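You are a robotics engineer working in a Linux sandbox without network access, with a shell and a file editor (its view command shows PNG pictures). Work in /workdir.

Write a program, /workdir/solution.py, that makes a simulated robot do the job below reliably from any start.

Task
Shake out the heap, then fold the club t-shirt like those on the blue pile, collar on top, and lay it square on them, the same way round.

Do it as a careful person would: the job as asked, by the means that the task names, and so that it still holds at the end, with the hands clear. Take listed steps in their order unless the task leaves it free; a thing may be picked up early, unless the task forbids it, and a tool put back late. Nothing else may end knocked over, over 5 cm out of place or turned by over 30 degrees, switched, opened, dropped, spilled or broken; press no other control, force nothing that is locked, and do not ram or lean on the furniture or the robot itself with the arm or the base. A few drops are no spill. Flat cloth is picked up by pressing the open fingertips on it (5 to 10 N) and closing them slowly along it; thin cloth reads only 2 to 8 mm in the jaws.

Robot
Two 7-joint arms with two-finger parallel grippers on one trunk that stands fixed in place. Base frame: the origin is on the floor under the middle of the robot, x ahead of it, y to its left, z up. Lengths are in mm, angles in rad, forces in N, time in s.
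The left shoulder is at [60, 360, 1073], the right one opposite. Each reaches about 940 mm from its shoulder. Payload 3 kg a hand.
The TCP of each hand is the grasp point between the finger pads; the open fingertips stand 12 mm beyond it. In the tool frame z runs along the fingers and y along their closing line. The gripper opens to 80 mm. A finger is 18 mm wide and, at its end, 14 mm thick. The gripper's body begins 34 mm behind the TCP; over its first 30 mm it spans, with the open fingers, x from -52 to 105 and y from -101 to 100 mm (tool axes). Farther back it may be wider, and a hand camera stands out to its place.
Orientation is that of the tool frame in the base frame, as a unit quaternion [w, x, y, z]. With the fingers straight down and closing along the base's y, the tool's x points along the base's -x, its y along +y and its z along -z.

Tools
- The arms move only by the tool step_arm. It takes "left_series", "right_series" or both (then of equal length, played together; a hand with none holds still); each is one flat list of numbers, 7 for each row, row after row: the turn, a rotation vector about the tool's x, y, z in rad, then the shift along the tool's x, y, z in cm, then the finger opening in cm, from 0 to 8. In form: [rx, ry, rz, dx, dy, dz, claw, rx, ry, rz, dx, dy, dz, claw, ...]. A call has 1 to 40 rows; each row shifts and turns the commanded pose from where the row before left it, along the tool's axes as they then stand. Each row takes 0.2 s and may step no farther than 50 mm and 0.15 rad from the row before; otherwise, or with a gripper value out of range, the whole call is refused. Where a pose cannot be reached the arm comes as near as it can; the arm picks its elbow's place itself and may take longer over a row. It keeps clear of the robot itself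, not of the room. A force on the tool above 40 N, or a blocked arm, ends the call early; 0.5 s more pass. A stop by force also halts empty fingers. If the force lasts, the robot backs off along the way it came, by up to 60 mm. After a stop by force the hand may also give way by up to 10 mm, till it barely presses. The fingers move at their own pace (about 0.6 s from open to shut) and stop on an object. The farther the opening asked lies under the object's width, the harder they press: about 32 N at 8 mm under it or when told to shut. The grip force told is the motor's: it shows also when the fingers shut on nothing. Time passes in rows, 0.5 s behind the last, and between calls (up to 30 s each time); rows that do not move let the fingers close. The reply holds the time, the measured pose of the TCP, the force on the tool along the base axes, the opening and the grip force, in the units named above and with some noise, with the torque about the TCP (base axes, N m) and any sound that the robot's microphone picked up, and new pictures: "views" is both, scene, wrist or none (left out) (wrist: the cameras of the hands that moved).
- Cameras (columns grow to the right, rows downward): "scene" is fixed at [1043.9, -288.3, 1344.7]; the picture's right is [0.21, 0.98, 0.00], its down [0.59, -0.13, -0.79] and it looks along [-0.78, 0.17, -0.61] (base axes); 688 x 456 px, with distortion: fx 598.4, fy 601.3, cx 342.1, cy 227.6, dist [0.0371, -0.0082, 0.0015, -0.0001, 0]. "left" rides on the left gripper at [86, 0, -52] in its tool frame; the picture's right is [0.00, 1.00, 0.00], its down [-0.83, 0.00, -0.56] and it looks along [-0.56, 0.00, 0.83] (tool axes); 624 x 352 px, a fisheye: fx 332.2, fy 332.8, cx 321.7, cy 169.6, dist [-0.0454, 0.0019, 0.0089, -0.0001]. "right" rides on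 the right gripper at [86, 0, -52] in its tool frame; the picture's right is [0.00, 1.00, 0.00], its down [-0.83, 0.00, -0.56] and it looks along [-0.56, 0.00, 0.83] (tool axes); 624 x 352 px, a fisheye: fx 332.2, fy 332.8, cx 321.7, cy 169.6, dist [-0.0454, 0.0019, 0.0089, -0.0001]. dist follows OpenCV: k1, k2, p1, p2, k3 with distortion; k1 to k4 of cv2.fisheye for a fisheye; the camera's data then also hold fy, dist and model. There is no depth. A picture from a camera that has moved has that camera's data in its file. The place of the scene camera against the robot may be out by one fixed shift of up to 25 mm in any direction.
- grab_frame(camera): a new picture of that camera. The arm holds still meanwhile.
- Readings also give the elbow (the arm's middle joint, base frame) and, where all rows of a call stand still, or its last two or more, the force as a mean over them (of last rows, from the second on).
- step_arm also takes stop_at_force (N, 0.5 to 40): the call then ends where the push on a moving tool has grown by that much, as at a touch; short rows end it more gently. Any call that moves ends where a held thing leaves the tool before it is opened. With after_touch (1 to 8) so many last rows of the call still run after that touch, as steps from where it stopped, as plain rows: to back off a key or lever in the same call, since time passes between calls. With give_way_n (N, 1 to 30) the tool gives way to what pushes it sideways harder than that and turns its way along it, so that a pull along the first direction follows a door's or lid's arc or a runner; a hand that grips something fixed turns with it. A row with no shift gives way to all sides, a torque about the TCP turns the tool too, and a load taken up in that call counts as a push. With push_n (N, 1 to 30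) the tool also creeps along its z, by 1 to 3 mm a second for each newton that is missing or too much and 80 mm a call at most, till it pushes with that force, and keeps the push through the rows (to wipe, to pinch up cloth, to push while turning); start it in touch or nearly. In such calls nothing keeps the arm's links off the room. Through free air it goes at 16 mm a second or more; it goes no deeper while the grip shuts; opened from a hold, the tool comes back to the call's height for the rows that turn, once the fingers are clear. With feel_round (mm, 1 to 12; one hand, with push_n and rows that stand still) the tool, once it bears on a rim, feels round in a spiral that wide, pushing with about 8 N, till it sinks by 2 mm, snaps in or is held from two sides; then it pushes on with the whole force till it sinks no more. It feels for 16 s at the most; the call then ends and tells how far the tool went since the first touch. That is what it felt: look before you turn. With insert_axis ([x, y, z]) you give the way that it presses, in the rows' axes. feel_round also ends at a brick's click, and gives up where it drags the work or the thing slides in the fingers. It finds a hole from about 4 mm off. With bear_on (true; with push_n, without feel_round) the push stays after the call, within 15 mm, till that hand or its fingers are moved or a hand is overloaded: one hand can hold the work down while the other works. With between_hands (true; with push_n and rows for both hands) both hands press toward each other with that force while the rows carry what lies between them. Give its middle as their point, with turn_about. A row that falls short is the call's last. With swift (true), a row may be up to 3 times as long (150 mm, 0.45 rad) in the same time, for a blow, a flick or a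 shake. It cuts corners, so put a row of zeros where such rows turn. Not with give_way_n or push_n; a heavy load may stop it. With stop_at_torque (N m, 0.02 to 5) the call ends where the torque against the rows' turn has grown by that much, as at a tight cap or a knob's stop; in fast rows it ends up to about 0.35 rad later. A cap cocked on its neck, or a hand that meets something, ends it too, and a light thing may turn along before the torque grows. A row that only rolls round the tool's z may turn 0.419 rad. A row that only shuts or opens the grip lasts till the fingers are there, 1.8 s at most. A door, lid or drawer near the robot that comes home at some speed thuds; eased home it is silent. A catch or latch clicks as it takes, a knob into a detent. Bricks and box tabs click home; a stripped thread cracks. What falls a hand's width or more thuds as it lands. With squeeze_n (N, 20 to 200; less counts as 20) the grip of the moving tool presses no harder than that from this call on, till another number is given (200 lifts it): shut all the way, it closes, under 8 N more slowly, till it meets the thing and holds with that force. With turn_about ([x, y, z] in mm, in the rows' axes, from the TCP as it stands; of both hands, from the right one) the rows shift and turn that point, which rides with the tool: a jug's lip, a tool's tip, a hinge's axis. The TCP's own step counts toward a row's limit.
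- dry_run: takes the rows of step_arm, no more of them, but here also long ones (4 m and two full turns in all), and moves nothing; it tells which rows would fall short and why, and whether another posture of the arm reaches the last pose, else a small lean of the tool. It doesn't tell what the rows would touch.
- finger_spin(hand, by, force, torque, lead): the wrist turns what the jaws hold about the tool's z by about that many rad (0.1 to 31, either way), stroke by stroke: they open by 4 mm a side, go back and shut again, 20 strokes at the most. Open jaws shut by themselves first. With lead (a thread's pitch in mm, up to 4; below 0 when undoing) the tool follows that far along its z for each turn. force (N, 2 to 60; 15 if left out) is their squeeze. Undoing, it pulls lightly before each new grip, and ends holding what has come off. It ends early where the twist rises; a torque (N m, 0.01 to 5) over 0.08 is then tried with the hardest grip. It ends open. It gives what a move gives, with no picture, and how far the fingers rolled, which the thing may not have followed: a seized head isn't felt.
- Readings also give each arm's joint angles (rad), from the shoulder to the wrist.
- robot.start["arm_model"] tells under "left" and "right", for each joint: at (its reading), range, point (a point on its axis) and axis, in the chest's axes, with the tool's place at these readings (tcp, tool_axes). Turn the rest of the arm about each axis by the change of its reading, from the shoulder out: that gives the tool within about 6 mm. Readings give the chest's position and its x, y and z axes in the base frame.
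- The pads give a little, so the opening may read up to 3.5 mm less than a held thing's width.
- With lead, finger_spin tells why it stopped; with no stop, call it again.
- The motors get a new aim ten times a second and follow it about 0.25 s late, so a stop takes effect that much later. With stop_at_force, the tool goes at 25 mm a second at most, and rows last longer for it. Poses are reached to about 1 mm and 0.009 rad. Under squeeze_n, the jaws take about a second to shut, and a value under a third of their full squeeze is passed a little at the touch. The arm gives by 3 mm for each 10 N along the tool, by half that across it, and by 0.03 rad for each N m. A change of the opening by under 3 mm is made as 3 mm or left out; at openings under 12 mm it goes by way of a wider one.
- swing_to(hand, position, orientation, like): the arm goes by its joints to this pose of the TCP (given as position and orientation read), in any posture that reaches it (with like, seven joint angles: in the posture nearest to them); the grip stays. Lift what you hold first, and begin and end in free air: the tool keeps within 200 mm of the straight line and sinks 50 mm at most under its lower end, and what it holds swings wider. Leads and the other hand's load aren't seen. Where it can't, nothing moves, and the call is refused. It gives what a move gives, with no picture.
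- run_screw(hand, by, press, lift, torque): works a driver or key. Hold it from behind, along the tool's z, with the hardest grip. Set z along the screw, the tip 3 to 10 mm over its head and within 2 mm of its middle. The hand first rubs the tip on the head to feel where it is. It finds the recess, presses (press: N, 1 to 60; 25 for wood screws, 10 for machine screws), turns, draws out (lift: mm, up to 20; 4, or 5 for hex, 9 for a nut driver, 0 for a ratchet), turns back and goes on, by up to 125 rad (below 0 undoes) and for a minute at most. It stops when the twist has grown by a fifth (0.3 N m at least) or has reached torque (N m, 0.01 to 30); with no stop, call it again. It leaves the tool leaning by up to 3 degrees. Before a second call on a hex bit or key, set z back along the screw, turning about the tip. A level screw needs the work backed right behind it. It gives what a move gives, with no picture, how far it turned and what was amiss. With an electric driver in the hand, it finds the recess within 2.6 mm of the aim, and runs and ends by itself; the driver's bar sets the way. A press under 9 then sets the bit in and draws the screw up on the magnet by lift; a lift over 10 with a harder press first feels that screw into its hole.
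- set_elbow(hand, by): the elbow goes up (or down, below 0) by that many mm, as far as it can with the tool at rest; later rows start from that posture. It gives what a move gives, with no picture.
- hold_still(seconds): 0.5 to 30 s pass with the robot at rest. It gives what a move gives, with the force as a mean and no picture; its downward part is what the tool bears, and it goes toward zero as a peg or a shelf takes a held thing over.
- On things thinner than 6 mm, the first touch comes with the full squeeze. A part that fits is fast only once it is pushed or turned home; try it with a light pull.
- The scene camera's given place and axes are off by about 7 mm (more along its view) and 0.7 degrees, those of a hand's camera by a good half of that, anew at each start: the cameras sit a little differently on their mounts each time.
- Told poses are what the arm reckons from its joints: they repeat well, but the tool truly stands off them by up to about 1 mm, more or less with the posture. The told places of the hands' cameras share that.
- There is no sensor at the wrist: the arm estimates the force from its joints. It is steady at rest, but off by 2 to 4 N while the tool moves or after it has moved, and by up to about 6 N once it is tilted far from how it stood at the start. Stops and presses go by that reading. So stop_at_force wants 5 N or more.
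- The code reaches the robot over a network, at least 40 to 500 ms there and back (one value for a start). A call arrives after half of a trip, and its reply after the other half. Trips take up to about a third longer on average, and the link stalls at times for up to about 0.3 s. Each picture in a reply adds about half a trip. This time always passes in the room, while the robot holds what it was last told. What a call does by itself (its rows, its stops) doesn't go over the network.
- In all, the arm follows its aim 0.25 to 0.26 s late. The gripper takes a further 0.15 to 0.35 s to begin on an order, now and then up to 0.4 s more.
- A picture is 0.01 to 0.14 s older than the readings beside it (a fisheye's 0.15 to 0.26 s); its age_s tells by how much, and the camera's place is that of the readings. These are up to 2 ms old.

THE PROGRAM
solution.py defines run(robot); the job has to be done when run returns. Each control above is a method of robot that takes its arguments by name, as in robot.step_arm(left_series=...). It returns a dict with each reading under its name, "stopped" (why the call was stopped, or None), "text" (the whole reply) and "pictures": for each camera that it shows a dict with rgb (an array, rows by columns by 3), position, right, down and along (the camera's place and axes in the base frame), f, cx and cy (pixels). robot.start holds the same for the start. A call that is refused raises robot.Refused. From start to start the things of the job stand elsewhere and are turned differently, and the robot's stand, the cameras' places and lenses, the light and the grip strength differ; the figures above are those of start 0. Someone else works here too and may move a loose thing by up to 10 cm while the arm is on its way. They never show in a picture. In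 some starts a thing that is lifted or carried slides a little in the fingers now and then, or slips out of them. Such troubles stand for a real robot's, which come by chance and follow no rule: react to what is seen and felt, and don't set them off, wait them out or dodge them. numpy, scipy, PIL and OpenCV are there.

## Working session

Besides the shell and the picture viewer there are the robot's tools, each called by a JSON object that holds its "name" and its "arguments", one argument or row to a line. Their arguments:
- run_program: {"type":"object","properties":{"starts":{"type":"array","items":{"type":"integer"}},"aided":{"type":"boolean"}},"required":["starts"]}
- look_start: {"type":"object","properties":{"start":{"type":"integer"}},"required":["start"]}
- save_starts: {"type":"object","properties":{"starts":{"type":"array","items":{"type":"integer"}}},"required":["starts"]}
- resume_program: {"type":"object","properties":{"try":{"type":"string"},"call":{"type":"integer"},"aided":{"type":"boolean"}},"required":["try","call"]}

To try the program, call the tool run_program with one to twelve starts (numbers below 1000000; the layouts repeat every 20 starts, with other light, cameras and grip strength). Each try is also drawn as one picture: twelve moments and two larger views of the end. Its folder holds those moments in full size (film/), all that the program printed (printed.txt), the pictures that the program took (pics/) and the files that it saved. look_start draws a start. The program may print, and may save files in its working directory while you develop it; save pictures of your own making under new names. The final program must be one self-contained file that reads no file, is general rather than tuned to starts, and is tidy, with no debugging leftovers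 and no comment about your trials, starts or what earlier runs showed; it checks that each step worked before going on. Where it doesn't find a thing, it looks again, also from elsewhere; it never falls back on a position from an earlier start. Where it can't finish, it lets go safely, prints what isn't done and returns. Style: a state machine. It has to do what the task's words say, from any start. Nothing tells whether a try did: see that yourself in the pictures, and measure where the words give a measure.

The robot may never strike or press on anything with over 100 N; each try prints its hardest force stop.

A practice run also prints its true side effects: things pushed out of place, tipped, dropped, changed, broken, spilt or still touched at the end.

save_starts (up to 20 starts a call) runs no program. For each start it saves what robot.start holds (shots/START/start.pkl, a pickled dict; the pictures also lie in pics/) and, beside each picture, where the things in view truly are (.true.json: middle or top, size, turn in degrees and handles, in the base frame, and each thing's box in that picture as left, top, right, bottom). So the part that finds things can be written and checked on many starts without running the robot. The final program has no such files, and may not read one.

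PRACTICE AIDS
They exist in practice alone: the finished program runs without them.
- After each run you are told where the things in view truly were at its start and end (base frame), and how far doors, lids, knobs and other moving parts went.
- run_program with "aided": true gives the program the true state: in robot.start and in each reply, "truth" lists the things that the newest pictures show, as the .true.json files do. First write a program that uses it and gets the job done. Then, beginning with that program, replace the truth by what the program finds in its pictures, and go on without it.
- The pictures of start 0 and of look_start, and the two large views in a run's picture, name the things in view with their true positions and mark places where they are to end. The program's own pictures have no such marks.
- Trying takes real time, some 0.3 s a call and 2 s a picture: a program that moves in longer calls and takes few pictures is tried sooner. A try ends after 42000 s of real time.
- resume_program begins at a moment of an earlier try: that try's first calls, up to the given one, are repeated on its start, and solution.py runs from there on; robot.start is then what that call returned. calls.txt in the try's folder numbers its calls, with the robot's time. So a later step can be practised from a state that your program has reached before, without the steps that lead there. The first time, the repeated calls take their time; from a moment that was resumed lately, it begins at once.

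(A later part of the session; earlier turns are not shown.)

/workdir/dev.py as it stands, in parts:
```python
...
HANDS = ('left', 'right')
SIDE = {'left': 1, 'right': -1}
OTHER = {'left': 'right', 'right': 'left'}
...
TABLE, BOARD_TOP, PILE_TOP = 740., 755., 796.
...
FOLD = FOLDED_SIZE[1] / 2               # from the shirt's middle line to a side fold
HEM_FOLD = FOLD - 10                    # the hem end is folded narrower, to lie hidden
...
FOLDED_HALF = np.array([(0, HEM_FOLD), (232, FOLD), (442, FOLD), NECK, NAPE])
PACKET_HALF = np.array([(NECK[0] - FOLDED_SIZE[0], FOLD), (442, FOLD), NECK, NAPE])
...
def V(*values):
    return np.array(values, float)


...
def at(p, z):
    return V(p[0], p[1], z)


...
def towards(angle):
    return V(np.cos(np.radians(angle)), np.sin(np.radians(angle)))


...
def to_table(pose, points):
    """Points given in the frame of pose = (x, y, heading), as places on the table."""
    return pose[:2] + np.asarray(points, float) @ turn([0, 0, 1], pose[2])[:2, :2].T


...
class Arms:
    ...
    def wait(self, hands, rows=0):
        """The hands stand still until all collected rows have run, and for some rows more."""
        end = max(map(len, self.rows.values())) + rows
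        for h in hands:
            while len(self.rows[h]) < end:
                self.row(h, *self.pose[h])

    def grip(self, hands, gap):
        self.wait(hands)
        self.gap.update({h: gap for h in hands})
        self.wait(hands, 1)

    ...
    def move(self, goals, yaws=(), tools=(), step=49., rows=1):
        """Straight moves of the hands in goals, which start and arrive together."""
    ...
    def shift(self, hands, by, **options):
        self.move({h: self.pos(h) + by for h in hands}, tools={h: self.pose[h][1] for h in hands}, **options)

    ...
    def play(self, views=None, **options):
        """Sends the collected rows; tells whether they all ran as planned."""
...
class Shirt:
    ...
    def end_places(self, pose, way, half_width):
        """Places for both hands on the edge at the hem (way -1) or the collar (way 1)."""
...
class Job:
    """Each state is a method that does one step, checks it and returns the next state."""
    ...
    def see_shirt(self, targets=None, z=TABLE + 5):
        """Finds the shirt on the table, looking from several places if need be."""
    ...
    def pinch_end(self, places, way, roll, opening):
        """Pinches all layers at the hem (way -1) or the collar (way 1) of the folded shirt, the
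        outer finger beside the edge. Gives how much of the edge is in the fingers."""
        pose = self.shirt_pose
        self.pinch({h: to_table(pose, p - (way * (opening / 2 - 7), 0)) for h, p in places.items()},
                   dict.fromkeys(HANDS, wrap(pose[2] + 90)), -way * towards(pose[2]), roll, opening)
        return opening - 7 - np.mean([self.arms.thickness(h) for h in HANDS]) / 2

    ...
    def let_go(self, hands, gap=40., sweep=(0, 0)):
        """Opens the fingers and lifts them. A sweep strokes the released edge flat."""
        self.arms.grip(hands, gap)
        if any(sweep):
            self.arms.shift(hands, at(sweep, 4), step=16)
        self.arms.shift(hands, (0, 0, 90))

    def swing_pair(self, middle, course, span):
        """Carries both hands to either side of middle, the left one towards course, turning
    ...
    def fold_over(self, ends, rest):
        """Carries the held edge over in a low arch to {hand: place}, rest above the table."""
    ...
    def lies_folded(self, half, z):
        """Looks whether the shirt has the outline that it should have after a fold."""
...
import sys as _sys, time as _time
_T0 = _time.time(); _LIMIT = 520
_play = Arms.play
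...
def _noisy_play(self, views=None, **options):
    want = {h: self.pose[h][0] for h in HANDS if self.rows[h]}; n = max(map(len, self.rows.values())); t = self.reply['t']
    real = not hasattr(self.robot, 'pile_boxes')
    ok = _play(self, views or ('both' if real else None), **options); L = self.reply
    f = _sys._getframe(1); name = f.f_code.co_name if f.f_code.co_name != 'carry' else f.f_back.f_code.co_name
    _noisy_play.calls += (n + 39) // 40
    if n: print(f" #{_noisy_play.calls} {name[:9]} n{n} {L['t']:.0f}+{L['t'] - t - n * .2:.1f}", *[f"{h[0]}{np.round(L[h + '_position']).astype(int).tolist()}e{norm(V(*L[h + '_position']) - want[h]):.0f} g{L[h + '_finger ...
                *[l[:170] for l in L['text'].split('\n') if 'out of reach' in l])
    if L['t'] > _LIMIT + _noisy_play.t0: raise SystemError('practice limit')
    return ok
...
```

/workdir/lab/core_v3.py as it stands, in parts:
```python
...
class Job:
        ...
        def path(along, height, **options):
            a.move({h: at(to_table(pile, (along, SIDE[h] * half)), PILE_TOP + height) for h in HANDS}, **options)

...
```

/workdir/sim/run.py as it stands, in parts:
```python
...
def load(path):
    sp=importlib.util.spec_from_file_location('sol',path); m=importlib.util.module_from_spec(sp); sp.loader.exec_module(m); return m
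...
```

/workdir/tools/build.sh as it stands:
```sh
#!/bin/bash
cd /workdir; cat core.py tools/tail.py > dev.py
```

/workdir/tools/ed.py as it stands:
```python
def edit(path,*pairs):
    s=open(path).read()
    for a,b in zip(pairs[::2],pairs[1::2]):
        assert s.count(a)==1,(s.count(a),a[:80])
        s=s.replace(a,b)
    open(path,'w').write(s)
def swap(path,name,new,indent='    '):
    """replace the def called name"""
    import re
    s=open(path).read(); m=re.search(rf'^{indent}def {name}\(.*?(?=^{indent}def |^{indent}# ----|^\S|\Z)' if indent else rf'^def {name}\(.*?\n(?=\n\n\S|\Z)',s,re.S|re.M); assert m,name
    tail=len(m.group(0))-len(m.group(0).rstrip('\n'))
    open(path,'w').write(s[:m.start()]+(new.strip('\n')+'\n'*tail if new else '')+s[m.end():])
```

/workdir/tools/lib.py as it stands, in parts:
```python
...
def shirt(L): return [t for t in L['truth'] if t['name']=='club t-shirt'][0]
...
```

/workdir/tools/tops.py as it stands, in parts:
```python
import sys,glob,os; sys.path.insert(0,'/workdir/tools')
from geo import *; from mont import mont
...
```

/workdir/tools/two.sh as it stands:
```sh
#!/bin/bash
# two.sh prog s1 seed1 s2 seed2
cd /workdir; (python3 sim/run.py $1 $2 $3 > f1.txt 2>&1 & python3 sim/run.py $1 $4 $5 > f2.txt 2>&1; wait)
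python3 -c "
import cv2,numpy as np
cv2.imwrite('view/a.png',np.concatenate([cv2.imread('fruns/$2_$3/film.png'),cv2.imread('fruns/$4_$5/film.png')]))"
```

View /workdir/view/a.png

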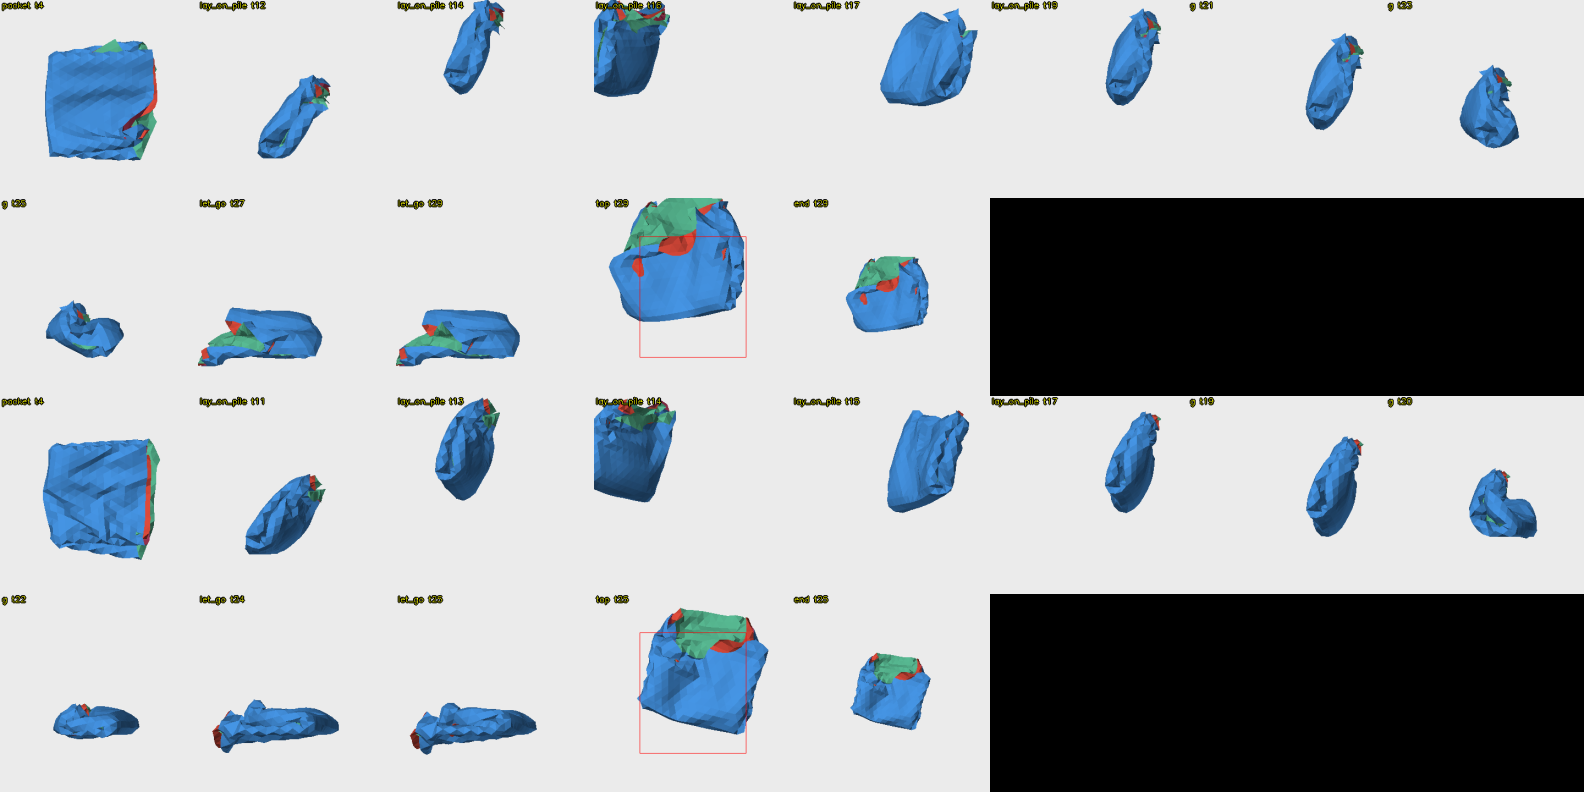

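```bash
cd /workdir
python3 - <<'EOF'
import pickle,json
for s in range(20):
    d=pickle.load(open(f'/workdir/shots/{s}/start.pkl','rb'))
    B=[t for c in('left','scene') for t in json.load(open(f'/workdir/shots/{s}/pics/000_{c}.true.json'))['things'] if t['name']=='folded club t-shirt' and t['centre'][2]>780][0]
    print(s,d['left_position'],B['centre'][:2],round(B['yaw']+89))
EOF
cat >> tools/tail.py <<'EOF'
# ---- run-through and experiments
def _loose(name, test):
    f = getattr(Job, name)
    def g(self, *a): return f(self, *a) or test(self)
    setattr(Job, name, g)
_loose('lies_ready', lambda s: max(s.errors) < 36)
_loose('lies_folded', lambda s: s.errors[0] > 0.68)
def _fold_collar(self):
    if not self.lies_folded(FOLDED_HALF, TABLE + 7): return self.hang_from_tip
    a, pose = self.arms, self.shirt_pose
    places = self.shirt.end_places(pose, 1, FOLD - 24); hem = self.shirt.end_places(pose, -1, HEM_FOLD - 30)
    held = self.pinch_end(places, 1, 5, 44)
    end = np.mean([hem[h][0] for h in HANDS]) - 16 + held
    self.fold_over({h: to_table(pose, (end, places[h][1])) for h in HANDS}, 36)
    a.grip(HANDS, 30.); a.play(); a.shift(HANDS, at(-48 * towards(pose[2]), 4), step=16); a.play(); a.shift(HANDS, (0, 0, 90))
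    self.shirt_pose = pose + (0, 0, 180); self.lies_folded(PACKET_HALF, TABLE + 14); pose = self.shirt_pose
    places = {h: self.shirt.end_places(pose, 1, FOLD - 22)[OTHER[h]] for h in HANDS}
    self.pinch_end(places, 1, 8, 56); inward = -towards(pose[2])
    a.shift(HANDS, at(inward * 90, 110), step=30); a.shift(HANDS, at(inward * 60, 150), step=30); a.play()
    self.swing_pair(V(520, -60, TABLE + 265), 90, 170); a.wait(HANDS, 3); a.play()
    for x, z in ((510, 200), (620, 125), (700, 34)): a.move({h: (x, -60 + 85 * SIDE[h], TABLE + z) for h in HANDS}, step=22)
    a.play(); self.let_go(HANDS, 56.); self.see_shirt(z=TABLE + 14)
_fold_hem = Job.fold_hem
Job.fold_hem = lambda self: _fold_collar(self) if self.home[2] < 0 else _fold_hem(self)
EOF
python3 - <<'EOF'
import sys; sys.path.insert(0,'/workdir/tools')
from ed import *
edit('/workdir/tools/tail.py',""" g{L[h + '_finger_gap']:.1f}".replace""",""" g{L[h + '_finger_gap']:.1f} q{L[h + '_joint angles'][4]:.1f},{L[h + '_joint angles'][5]:.1f}".replace""","_LIMIT = 520","_LIMIT = 400")
EOF
tools/build.sh; tools/two.sh dev.py 6 1 13 3; grep -v '^ #' f1.txt | cut -c1-160; echo; grep -v '^ #' f2.txt | cut -c1-160;  python3 tools/tops.py fruns/6_1 fruns/13_3 a=10 s=3.6 c=7
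```

```text
0 [526.7, 30.8, 1031.8] [639.0, 104.0] -16
1 [675.7, 122.9, 1092.3] [656.0, 132.0] 26
2 [406.8, 56.8, 1055.0] [602.0, 203.0] 1
3 [483.2, 43.1, 1029.0] [666.0, 132.0] -12
4 [480.6, 66.0, 1019.7] [684.0, 140.0] -13
5 [405.9, 62.7, 1099.7] [648.0, 165.0] -16
6 [611.3, 9.9, 1101.9] [637.0, 82.0] 14
7 [484.7, -15.5, 1078.7] [681.0, 192.0] 10
8 [408.7, 39.8, 1101.9] [681.0, 197.0] -9
9 [479.2, 76.5, 1022.4] [651.0, 132.0] -24
10 [524.0, 14.8, 1114.1] [682.0, 128.0] 25
11 [480.9, 64.7, 1020.8] [656.0, 214.0] -9
12 [407.7, 47.5, 1050.5] [658.0, 124.0] 21
13 [571.7, 10.8, 1075.3] [617.0, 173.0] 0
14 [405.5, 62.9, 1054.2] [644.0, 111.0] 22
15 [635.3, 13.4, 1092.0] [637.0, 87.0] -4
16 [482.8, 48.9, 1025.4] [636.0, 97.0] 17
17 [483.1, 48.8, 1034.4] [632.0, 125.0] 17
18 [484.9, 21.4, 1084.3] [648.0, 224.0] 13
19 [478.9, 77.1, 1023.1] [679.0, 178.0] 20
  board [635.  82.  14.] [([634.0, 82.0], 14)]
   !! short left call 2 t=5.8 row 14 by 32 mm 0.07 rad at [656. -75. 910.] q [ 0.71  1.26 -0.03  0.5  -0.22  1.79 -0.64]
   !! pressed hard left t=7.0 14.138503159498669
   !! force stop t=7.0 left
  board [629. 100.  15.] [([628.0, 101.0], 15)]
  board [608. 465.  -8.] [([608.0, 467.0], -8)]
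== clear_table -> shake_out r15
  own [[551,-321,759],[523,-156,745],[770,-210,741],[640,-248,769],[598,-124,798]] None
== shake_out -> shake_out r20
  own [[549,-328,758],[523,-155,741],[765,-206,741],[646,-244,766],[591,-121,795]] None
== shake_out -> hang_from_tip r34
  own [[583,-164,760],[697,-110,741],[758,-286,741],[612,-311,765],[533,-221,800]] None
  fit 0.29 [ 722. -149.  182.] False down share 0.21
== hang_from_tip -> stretch_ends r67
  own [[719,82,741],[622,315,796],[736,129,741],[557,-42,743],[555,-46,762]] None
== stretch_ends -> take_neighbour r96
  own [[524,52,741],[802,178,753],[614,14,741],[694,-262,747],[799,-209,741]] None
== take_neighbour -> spread r121
  own [[811,-30,745],[692,155,741],[807,131,741],[696,-144,755],[653,46,747]] None
  fit 0.42 [ 712.  297. -102.] True down share 0.33
== spread -> hang_from_tip r134
  fit 0.42 [ 712.  297. -102.] True down share 0.33
== hang_from_tip -> stretch_ends r155
  own [[599,78,741],[577,252,754],[598,311,796],[655,21,753],[646,184,747]] None
Trying again: the shirt is still bunched
  own [[599,81,741],[579,257,756],[623,319,803],[651,19,749],[655,185,741]] None
  fit 0.44 [262. 129.  21.] False down share 0.32
== spread -> hang_from_tip r161
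  fit 0.44 [262. 129.  21.] False down share 0.32
   !! hand body hits left t=162.9 [565. 323. 761.]
== hang_from_tip -> stretch_ends r174
  own [[619,70,741],[609,237,763],[668,323,798],[643,9,751],[730,168,741]] None
Trying again: the shirt is still bunched
  own [[619,70,741],[612,235,761],[672,349,777],[644,9,751],[731,164,741]] None
  fit 0.5 [ 673.  317. -128.] True down share 0.37
== spread -> hang_from_tip r179
  fit 0.5 [ 673.  317. -128.] True down share 0.37
== hang_from_tip -> stretch_ends r191
  own [[612,14,752],[575,209,741],[685,271,746],[637,-17,753],[736,144,747]] None
== stretch_ends -> take_neighbour r208
  own [[527,-40,758],[625,175,741],[777,156,743],[844,-183,758],[704,-37,741]] None
== take_neighbour -> spread r222
  own [[915,-111,759],[816,88,760],[833,307,749],[797,74,749],[873,228,748]] None
  fit 0.48 [794. 326. -91.] True down share 0.37
== spread -> hang_from_tip r228
  fit 0.48 [794. 326. -91.] True down share 0.37
== hang_from_tip -> stretch_ends r241
  own [[651,-15,741],[674,55,783],[605,313,772],[556,-120,757],[635,55,797]] None
== stretch_ends -> take_neighbour r258
  own [[530,-193,755],[521,156,751],[771,217,763],[857,-225,750],[884,-6,742]] None
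== take_neighbour -> spread r272
  own [[776,-331,741],[824,-142,747],[884,111,785],[578,-42,760],[723,158,741]] None
  fit 0.79 [ 938. -256.  117.] False up share 0.78
== spread -> hang_from_tip r278
  fit 0.79 [ 938. -256.  117.] False up share 0.78
== hang_from_tip -> stretch_ends r288
  own [[539,-60,741],[677,-58,741],[751,64,752],[552,184,741],[662,312,773]] None
== stretch_ends -> take_neighbour r304
  own [[670,-221,741],[754,-273,760],[553,21,761],[624,113,748],[756,192,752]] None
== take_neighbour -> spread r319
real 325 {'t': 408, 'awake': 330, 'lo': [34.0, -596.0], 'hi': [216.0, -411.0], 'z': [-54.0, 9.0], 'neck': [270.0, -360.0], 'board': [-26.0, 386.0, -22.0]}
Traceback (most recent call last):
  File "/workdir/sim/run.py", line 9, in <module>
    try: load(sys.argv[1]).run(r)
         ~~~~~~~~~~~~~~~~~~~~~^^^
  File "/workdir/dev.py", line 971, in run
    Job(robot).run()
    ~~~~~~~~~~~~~~^^
  File "/workdir/dev.py", line 959, in run
    following = state()
  File "/workdir/dev.py", line 994, in g
    r = f(self, *a, **k); L = self.arms.reply if cls is Job else None
  File "/workdir/dev.py", line 805, in spread
    shirt = self.see_shirt()
  File "/workdir/dev.py", line 994, in g
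    r = f(self, *a, **k); L = self.arms.reply if cls is Job else None
  File "/workdir/dev.py", line 555, in see_shirt
    view = PlanView(self.look({h: V(*p) + shift for h, p in targets.items()}), z, self.board)
                    ~~~~~~~~~^^^^^^^^^^^^^^^^^^^^^^^^^^^^^^^^^^^^^^^^^^^^^^^^
  File "/workdir/dev.py", line 520, in look
    ran = a.play(views='wrist')
  File "/workdir/dev.py", line 987, in _noisy_play
    if L['t'] > _LIMIT + _noisy_play.t0: raise SystemError('practice limit')
                                         ^^^^^^^^^^^^^^^^^^^^^^^^^^^^^^^^^^^
SystemError: practice limit

   !! shelf right call 1 t=0.2 row 0
  board [612. 168.  -0.] [([614.0, 174.0], 0)]
  board [611. 461.   0.] [([614.0, 466.0], 0)]
== clear_table -> shake_out r6
  own [[674,-204,807],[767,-204,748],[616,-220,741],[679,-222,809],[661,-306,765]] None
== shake_out -> shake_out r10
  own [[674,-201,805],[770,-198,750],[615,-220,741],[679,-221,808],[660,-306,766]] None
== shake_out -> hang_from_tip r24
  own [[657,-106,813],[657,-51,750],[756,-71,747],[669,-393,741],[688,-155,756]] None
  fit 0.45 [ 590.  -31. -107.] True down share 0.33
== hang_from_tip -> stretch_ends r54
  own [[606,202,792],[620,314,819],[640,231,741],[623,-67,741],[676,186,745]] None
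== stretch_ends -> take_neighbour r92
  own [[803,102,788],[801,184,773],[733,158,741],[769,-202,741],[746,33,743]] None
== take_neighbour -> spread r116
  own [[910,-110,759],[907,-6,742],[721,-26,741],[865,-365,748],[778,-146,753]] None
  fit 0.36 [1119. -319.  153.] False up share 0.34
== spread -> hang_from_tip r130
  fit 0.36 [1119. -319.  153.] False up share 0.34
== hang_from_tip -> stretch_ends r145
  own [[620,-30,751],[582,41,766],[629,329,805],[670,-146,744],[548,89,748]] None
== stretch_ends -> take_neighbour r162
  own [[557,-96,743],[513,24,772],[809,239,763],[830,-231,767],[752,14,769]] None
== take_neighbour -> spread r175
  own [[712,-216,741],[918,-244,763],[1012,111,741],[552,-71,743],[746,132,765]] None
  fit 0.7 [ 865. -313.  106.] False up share 0.71
== spread -> hang_from_tip r180
  fit 0.7 [ 865. -313.  106.] False up share 0.71
== hang_from_tip -> stretch_ends r191
  own [[585,-30,760],[732,1,752],[742,256,741],[635,69,744],[628,303,766]] None
== stretch_ends -> take_neighbour r207
  own [[791,-182,743],[696,-163,746],[679,139,741],[577,-13,744],[731,210,754]] None
== take_neighbour -> spread r220
  own [[674,-133,755],[629,-23,751],[862,170,745],[880,-246,742],[913,20,769]] None
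  fit 0.7 [ 859.  180. -112.] True down share 0.64
== spread -> hang_from_tip r225
  fit 0.7 [ 859.  180. -112.] True down share 0.64
== hang_from_tip -> stretch_ends r236
  own [[544,-20,741],[669,111,742],[630,322,803],[649,-94,752],[597,147,777]] None
== stretch_ends -> take_neighbour r253
  own [[533,-130,760],[538,92,746],[812,205,761],[857,-190,743],[784,36,748]] None
== take_neighbour -> spread r265
  own [[763,-214,741],[897,-116,750],[954,162,791],[586,-4,763],[779,142,742]] None
  fit 0.59 [ 876. -270.  101.] False up share 0.6
== spread -> hang_from_tip r270
  fit 0.59 [ 876. -270.  101.] False up share 0.6
== hang_from_tip -> stretch_ends r280
  own [[600,-87,752],[654,21,772],[669,218,798],[669,115,741],[670,287,786]] None
== stretch_ends -> take_neighbour r297
  own [[845,-217,757],[696,-75,743],[792,133,741],[604,-16,766],[706,202,748]] None
== take_neighbour -> spread r309
  own [[597,-175,741],[586,43,747],[876,131,741],[886,-217,745],[808,-9,775]] None
  fit 0.66 [ 791.  243. -111.] True down share 0.57
== spread -> hang_from_tip r315
  fit 0.66 [ 791.  243. -111.] True down share 0.57
real 317 {'t': 406, 'awake': 340, 'lo': [76.0, -587.0], 'hi': [181.0, -422.0], 'z': [-54.0, 29.0], 'neck': [197.0, -474.0], 'board': [-1.0, 293.0, 0.0]}
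Traceback (most recent call last):
  File "/workdir/sim/run.py", line 9, in <module>
    try: load(sys.argv[1]).run(r)
         ~~~~~~~~~~~~~~~~~~~~~^^^
  File "/workdir/dev.py", line 971, in run
    Job(robot).run()
    ~~~~~~~~~~~~~~^^
  File "/workdir/dev.py", line 959, in run
    following = state()
  File "/workdir/dev.py", line 994, in g
    r = f(self, *a, **k); L = self.arms.reply if cls is Job else None
  File "/workdir/dev.py", line 761, in hang_from_tip
    self.pinch_corners({'left': corners[0]})
    ~~~~~~~~~~~~~~~~~~^^^^^^^^^^^^^^^^^^^^^^
  File "/workdir/dev.py", line 639, in pinch_corners
    self.pinch({h: p for h, (p, inward) in corners.items()}, yaws)
    ~~~~~~~~~~^^^^^^^^^^^^^^^^^^^^^^^^^^^^^^^^^^^^^^^^^^^^^^^^^^^^
  File "/workdir/dev.py", line 629, in pinch
    self.carry([*holding, *places])
    ~~~~~~~~~~^^^^^^^^^^^^^^^^^^^^^
  File "/workdir/dev.py", line 602, in carry
    ran = self.arms.play(**options)
  File "/workdir/dev.py", line 987, in _noisy_play
    if L['t'] > _LIMIT + _noisy_play.t0: raise SystemError('practice limit')
                                         ^^^^^^^^^^^^^^^^^^^^^^^^^^^^^^^^^^^
SystemError: practice limit
```

View /workdir/view/a.png

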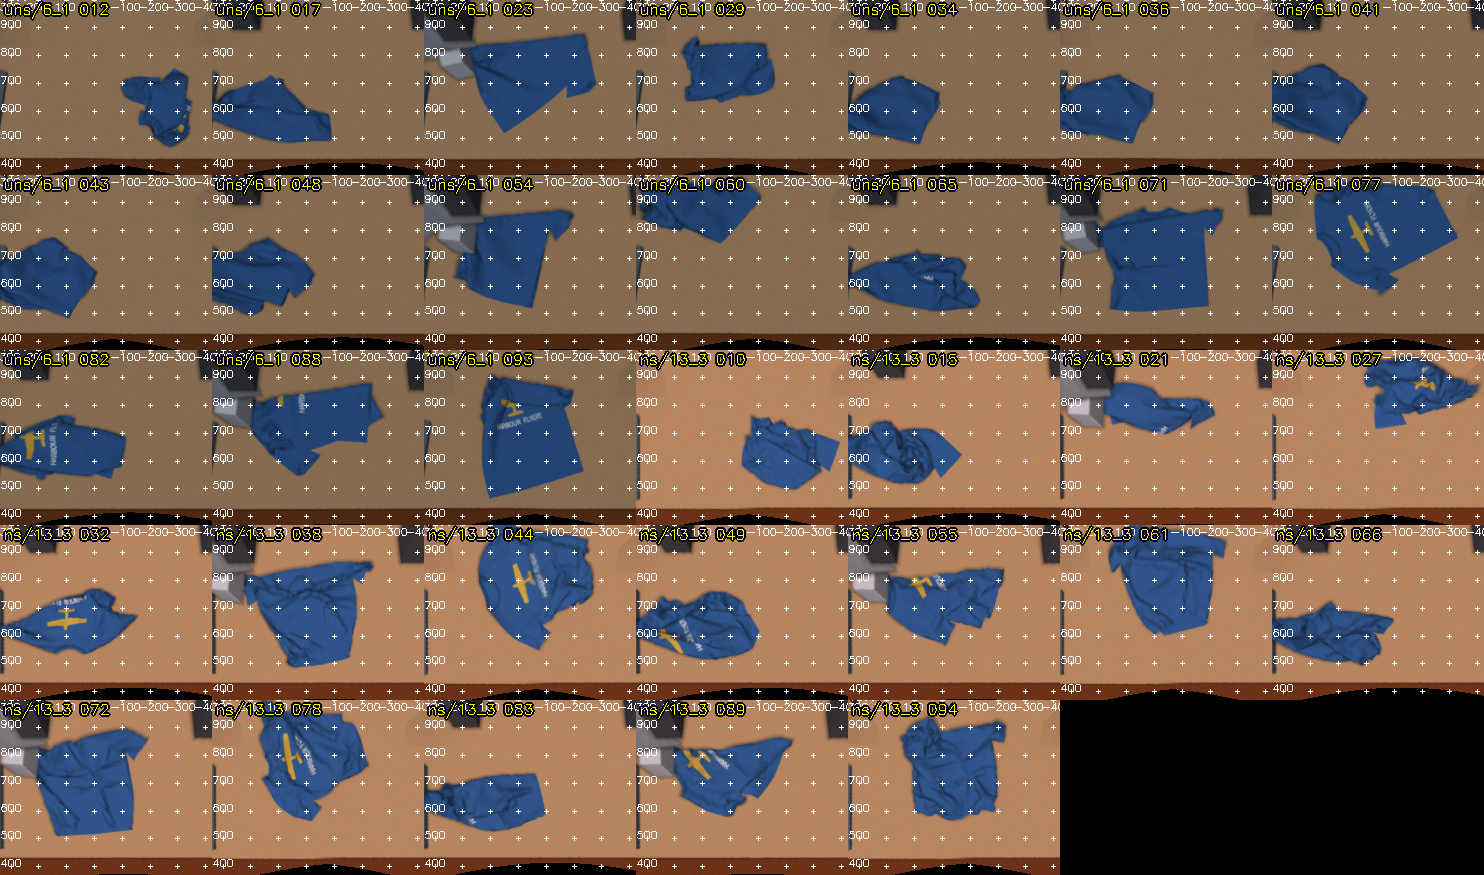

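```bash
cd /workdir; grep -E 'pinch|stretch_o' f1.txt | cut -c1-125 | head -24; sed -n 1,140p sim/cloth.py | cut -c1-230
```

```text
 #13 pinch n23 63+3.0 l[685,-129,775]e0 g7.4 q-0.1,0.8 r[400,-370,1120]e0 g80.0 q-0.1,1.3 
 #18 pinch n15 83+2.2 l[610,310,815]e1 g7.4 q0.0,0.5 r[527,-67,774]e0 g5.3 q-0.2,0.4 
 #20 stretch_o n8 89+1.1 l[640,180,1140]e80 g7.4 q-0.0,1.3 r[639,-260,1140]e80 g5.3 q-0.0,1.3 in row 3 (left hand): the force
 #24 pinch n15 107+2.3 l[790,171,772]e0 g7.4 q0.0,0.9 r[548,47,774]e1 g2.0 q-0.0,0.6 
 #26 stretch_o n10 114+1.3 l[640,138,1300]e92 g7.4 q0.0,1.8 r[640,-218,1300]e92 g2.0 q0.0,1.7 in row 4 (right hand): the forc
 #30 pinch n23 136+3.0 l[813,150,775]e2 g9.0 q0.0,0.9 r[401,-370,1120]e1 g80.0 q-0.1,1.3 
 #37 pinch n22 165+3.1 l[565,323,773]e1 g13.3 q0.1,0.3 r[400,-370,1119]e1 g80.0 q-0.1,1.3 
 #44 pinch n22 194+3.1 l[578,321,774]e1 g6.5 q0.1,0.3 r[400,-370,1120]e1 g80.0 q-0.1,1.3 
 #49 pinch n17 216+2.2 l[612,309,815]e2 g6.5 q0.0,0.5 r[640,-4,773]e1 g2.2 q0.2,0.7 
 #51 stretch_o n11 222+0.8 l[640,152,1140]e108 g6.5 q-0.0,1.3 r[640,-232,1139]e108 g2.2 q0.0,1.3 in row 4 (right hand): the f
 #55 pinch n15 240+2.3 l[791,141,772]e1 g6.5 q-0.0,0.9 r[545,-29,774]e1 g2.8 q-0.1,0.5 
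 #57 stretch_o n9 246+1.0 l[639,138,1300]e93 g6.5 q0.0,1.7 r[640,-218,1300]e93 g2.8 q-0.0,1.7 in row 4 (right hand): the forc
 #61 pinch n25 269+3.1 l[860,293,777]e7 g2.2 q0.1,0.7 r[400,-370,1120]e0 g80.0 q-0.1,1.3 
 #66 pinch n16 290+2.3 l[615,308,813]e1 g2.2 q0.0,0.5 r[554,-109,774]e0 g3.1 q-0.1,0.4 
 #68 stretch_o n7 296+2.1 l[637,217,1140]e43 g2.2 q0.0,1.3 r[640,-297,1139]e43 g3.1 q0.0,1.3 in row 5 (right hand): the force
 #72 pinch n15 314+2.2 l[794,206,774]e4 g2.2 q0.0,0.9 r[532,54,774]e1 g3.1 q-0.0,0.6 
 #74 stretch_o n9 322+2.1 l[637,168,1300]e62 g2.2 q0.0,1.7 r[640,-246,1301]e64 g3.1 q0.0,1.7 in row 6 (left hand): the force 
 #78 pinch n21 344+3.1 l[686,101,775]e6 g2.5 q-0.0,0.7 r[400,-370,1120]e0 g80.0 q-0.1,1.3 
 #83 pinch n16 364+2.2 l[616,307,813]e0 g2.5 q0.0,0.5 r[663,-88,773]e1 g8.7 q0.1,0.6 
 #85 stretch_o n8 370+1.3 l[636,192,1141]e68 g2.5 q-0.0,1.3 r[640,-271,1140]e69 g8.7 q0.0,1.3 in row 4 (right hand): the forc
 #89 pinch n15 388+2.2 l[794,181,773]e4 g2.5 q0.0,0.9 r[573,28,774]e1 g4.0 q-0.1,0.6 
 #91 stretch_o n10 394+1.0 l[638,128,1299]e102 g2.5 q0.0,1.7 r[640,-206,1300]e104 g4.0 q-0.0,1.7 in row 4 (left hand): the fo
import numpy as np, cv2
from scipy.spatial import Delaunay
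from jit import Arena
ORG=np.array([600.,0,740])
# half pattern (x across, y from the hem up), mm
PAT=dict(hem=(180,0),pit=(180,282),cuff=(209,250),tip=(268,350),sh=(152,422),neck=(54,465),fd=55,bd=18)
def pattern(h,P=PAT):
    def line(a,b,first=False):
        a,b=np.array(a,float),np.array(b,float); n=max(1,round(np.linalg.norm(b-a)/h)); return [a+(b-a)*k/n for k in range(0 if first else 1,n+1)]
    side=line(P['hem'],P['pit'],True)+line(P['pit'],P['cuff']); cuff=line(P['cuff'],P['tip'])[:-1]; top=line(P['tip'],P['sh'],True)+line(P['sh'],P['neck'])
    m=lambda L:[p*[-1,1] for p in L[::-1]]
    UV=[];PAN=[];TRI=[];TP=[];seam={}
    for pan,depth in((1,P['fd']),(-1,P['bd'])):
        t=np.linspace(0,np.pi,400); c=np.c_[P['neck'][0]*np.cos(t),P['neck'][1]-depth*np.sin(t)]; s=np.r_[0,np.cumsum(np.linalg.norm(np.diff(c,axis=0),axis=1))]
        n=round(s[-1]/h); neck=[c[np.searchsorted(s,s[-1]*k/n)] for k in range(1,n)]
        hem=line((-P['hem'][0],0),P['hem'])[:-1]
        parts=[(side,1),(cuff,0),(top,1),(neck,0),(m(top),1),(m(cuff),0),(m(side),1),(hem,0)]
        B=np.array([p for L,_ in parts for p in L]); S=[f for L,f in parts for _ in L]; poly=B.astype(np.float32)
        G=np.array([((i+.5*(j%2))*h,j*h*.866) for j in range(60) for i in range(-40,41)])
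        G=G[[cv2.pointPolygonTest(poly,(float(a),float(b)),True)>.55*h for a,b in G]]
        Q=np.r_[B,G]
        for it in range(12):
            T=Delaunay(Q).simplices; T=T[[cv2.pointPolygonTest(poly,tuple(map(float,Q[t].mean(0))),True)>.1*h for t in T]]
            if it<11:
                acc=np.zeros_like(Q); cnt=np.zeros(len(Q))
                for a,b in((0,1),(1,2),(2,0),(1,0),(2,1),(0,2)): np.add.at(acc,T[:,a],Q[T[:,b]]); np.add.at(cnt,T[:,a],1)
                Q[len(B):]=(acc/np.maximum(cnt,1)[:,None])[len(B):]
        ids=[]
        for k,p in enumerate(Q):
            key=tuple(np.round(p,2)) if k<len(B) and S[k] else None
            if key in seam: ids.append(seam[key]); continue
            if key: seam[key]=len(UV)
            ids.append(len(UV)); UV.append(p); PAN.append(0 if key else pan)
        T=np.array(ids)[T]; TRI+=list(T if pan>0 else T[:,::-1]); TP+=[pan]*len(T)
    UV,PAN,TRI,TP=map(np.array,(UV,PAN,TRI,TP)); keep=(PAN[TRI]!=0).any(1)|(TP>0)
    return UV,PAN,TRI[keep],TP[keep]
def integrate():
    for i in range(NV):
        p=X[i]; XP[i]=p
        if W[i]>0.0: X[i]=p+(V[i]*DAMP+F[i]*DT)*DT
        else: X[i]=p+KV[i]
def bend():
    for i in range(NV): F[i]=vec(0.0,0.0,-9810.0)
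    for h in range(NH):
        k=h*4; i1=H[k]; i2=H[k+1]; i3=H[k+2]; i4=H[k+3]
        x3=X[i3]; x4=X[i4]; e=x4-x3; a3=X[i1]-x3; a4=a3-e; b3=X[i2]-x3; b4=b3-e
        n1=cross(a3,a4); n2=cross(b4,b3); q1=1.0/max(sq(n1),NMIN); q2=1.0/max(sq(n2),NMIN); l=sqrt(sq(e)+1.0); s=sqrt(q1*q2)
        th=sqrt(max(2.0-2.0*dot(n1,n2)/sqrt((sq(n1)+0.01)*(sq(n2)+0.01)),0.0))
        sn=dot(cross(n1,n2),e)*s/l
        if th<0.3: th=sn
        elif sn<0.0: th=-th
        n1=n1*q1; n2=n2*q2; u1=n1*l; u2=n2*l; u3=(dot(a4,e)*n1+dot(b4,e)*n2)/l; u4=-(u1+u2+u3)
        rate=dot(u1,V[i1])+dot(u2,V[i2])+dot(u3,V[i3])+dot(u4,V[i4])
        f=HK[h]*th-BDAMP*rate/(sq(u1)+sq(u2)+sq(u3)+sq(u4)+0.001)
        F[i1]+=f*u1; F[i2]+=f*u2; F[i3]+=f*u3; F[i4]+=f*u4
        if AIR>0.0:
            n1=n1/sqrt(sq(n1)+1e-12); f=dot(n1,V[i1]); F[i1]-=n1*f*abs(f)*AIR; f=dot(n1,V[i2]); F[i2]-=n1*f*abs(f)*AIR
def stretch():
    for k in range(NE):
        i=E[k+k]; j=E[k+k+1]; a=X[i]; b=X[j]; d=b-a; l=sqrt(sq(d)+1e-6); c=l-EL[k]; wi=W[i]; wj=W[j]
        c=max(c,0.0)+min(c,0.0)*COMP+dot(d,d-XP[j]+XP[i])/l*EDAMP
        d=d*(c/(l*(wi+wj+1e-6))); X[i]=a+d*wi; X[j]=b-d*wj
def prims(mode):
    if mode==0:
        for t in range(NT): k=t*3; C[t]=(X[T[k]]+X[T[k+1]]+X[T[k+2]])*0.33333
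    else:
        for t in range(NE): C[t]=(X[E[t+t]]+X[E[t+t+1]])*0.5
def broad(mode,n):
    lo=X[0]; hi=lo
    for i in range(NV): lo=min(lo,X[i]); hi=max(hi,X[i])
    r=RT
    if mode==1: r=RE
    inv=1.0/r; lo=lo-r*1.01; p=(hi-lo)*inv; nx=floor(x(p))+2; ny=floor(y(p))+2; nc=nx*ny*(floor(z(p))+2); r=r*r
    if nc>990000 or nc<1: return -1
    for c in range(nc+2): CS[c]=0
    for t in range(n):
        p=(C[t]-lo)*inv; c=(floor(z(p))*ny+floor(y(p)))*nx+floor(x(p)); CI[t]=c; CS[c+2]+=1
    for c in range(nc): CS[c+2]+=CS[c+1]
    for t in range(n):
        c=CI[t]; k=CS[c+1]; CS[c+1]=k+1; SI[k]=t; SP[k]=C[t]
    m=0; cnt=NV
    if mode==1: cnt=n
    for i in range(cnt):
        q=X[i]; first=0; a=i
        if mode==1: q=SP[i]; first=i+1; a=SI[i]
        p=(q-lo)*inv; c0=(floor(z(p))*ny+floor(y(p)))*nx+floor(x(p))
        for dz in range(-1,2):
            for dy in range(-1,2):
                c=c0+(dz*ny+dy)*nx
                for k in range(max(CS[c-1],first),CS[c+2]):
                    if sq(SP[k]-q)<r: PL[m]=a*16384+SI[k]; m+=1
        if m>1900000: break
    return m
def narrow(mode,wide,n,m):
    """wide=1: PL -> candidates; wide=0: candidates -> contacts (appended from m)"""
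    tt=TGEO; stamp=IP[0]
    if wide==1: tt=TBROAD
    for k in range(n):
        if wide==1: key=PL[k]
        else: key=CL[k+mode*400000]
        a=key>>14; b=key&16383
        if mode==0:
            i0=a; b=b*3; i1=T[b]; i2=T[b+1]; i3=T[b+2]
            if i0==i1 or i0==i2 or i0==i3: continue
            o=X[i1]; e1=X[i2]-o; e2=X[i3]-o; d=X[i0]-o
        else:
            i0=E[a+a]; i1=E[a+a+1]; i2=E[b+b]; i3=E[b+b+1]
            if i0==i2 or i0==i3 or i1==i2 or i1==i3: continue
            o=X[i0]; e1=o-X[i1]; d=X[i2]; e2=X[i3]-d; d=o-d
        nn=cross(e1,e2); q=sq(nn)
        if q<PARAL: continue
        g=nn/q; s=dot(cross(d,e2),g); t=dot(cross(e1,d),g)
        if mode==0: out=max(max(-s,-t),s+t-1.0)
        else: out=max(abs(s-0.5),abs(t-0.5))-0.5
        if out>0.6: continue
        if mode==0: w0=1.0; w1=s+t-1.0; w2=-s; w3=-t
        else: w0=1.0-s; w1=s; w2=t-1.0; w3=-t
        nn=nn/sqrt(q); dist=dot(nn,d); rv=(V[i0]*w0+V[i1]*w1+V[i2]*w2+V[i3]*w3)*tt
        if wide==1:
            if out<0.2+sqrt(sq(rv))*INVH and abs(dist)<THICK+2.0+abs(dot(rv,nn))*1.2 and m<399000: CL[m+mode*400000]=key; m+=1
        elif out<0.06 and abs(dist)<THICK+0.8+abs(dot(rv,nn))*1.2 and m<99000:
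            sg=1
            if dist<0.0: sg=0
            if mode==1 and a>b: key=b*16384+a
            key=key*2+mode; hs=(((key*40503)>>7)+key*7&524287)*2
            if HT[hs]==key and HT[hs+1]>>1>=stamp-2 and abs(dist)<THICK: sg=HT[hs+1]&1
            HT[hs]=key; HT[hs+1]=stamp*2+sg
            if sg==0: nn=-nn
            q=w0*w0*W[i0]+w1*w1*W[i1]+w2*w2*W[i2]+w3*w3*W[i3]
            if q>0.1:
                b=m*4; KI[b]=i0; KI[b+1]=i1; KI[b+2]=i2; KI[b+3]=i3; KW[m]=vec(w0,w1,w2,w3); KN[m]=nn; KQ[m]=1.0/q; m+=1
    return m
def contacts(n):
    for m in range(n):
        b=m*4; i0=KI[b]; i1=KI[b+1]; i2=KI[b+2]; i3=KI[b+3]; ww=KW[m]; w0=x(ww); w1=y(ww); w2=z(ww); w3=w(ww); nn=KN[m]
        p0=X[i0]; p1=X[i1]; p2=X[i2]; p3=X[i3]; d=(p1-p0)*w1+(p2-p0)*w2+(p3-p0)*w3; c=THICK-dot(d,nn)
        if c>0.0:
            d=(p0-XP[i0])*w0+(p1-XP[i1])*w1+(p2-XP[i2])*w2+(p3-XP[i3])*w3; vn=dot(d,nn); d=d-nn*vn
            c=min(c,max(-vn,0.0)+min(c*0.15,0.1))
            d=(nn*c-d*min(1.0,MUC*c/sqrt(sq(d)+1e-12)))*KQ[m]
```

```bash
cd /workdir; wc -l core.py tools/tail.py; ls; nproc
```

```text
  971 core.py
   59 tools/tail.py
 1030 total
core.py
dev.py
f1.txt
f2.txt
fruns
lab
meter.txt
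pics
runs
shots
sim
solution.py
start0
tools
view
2
```

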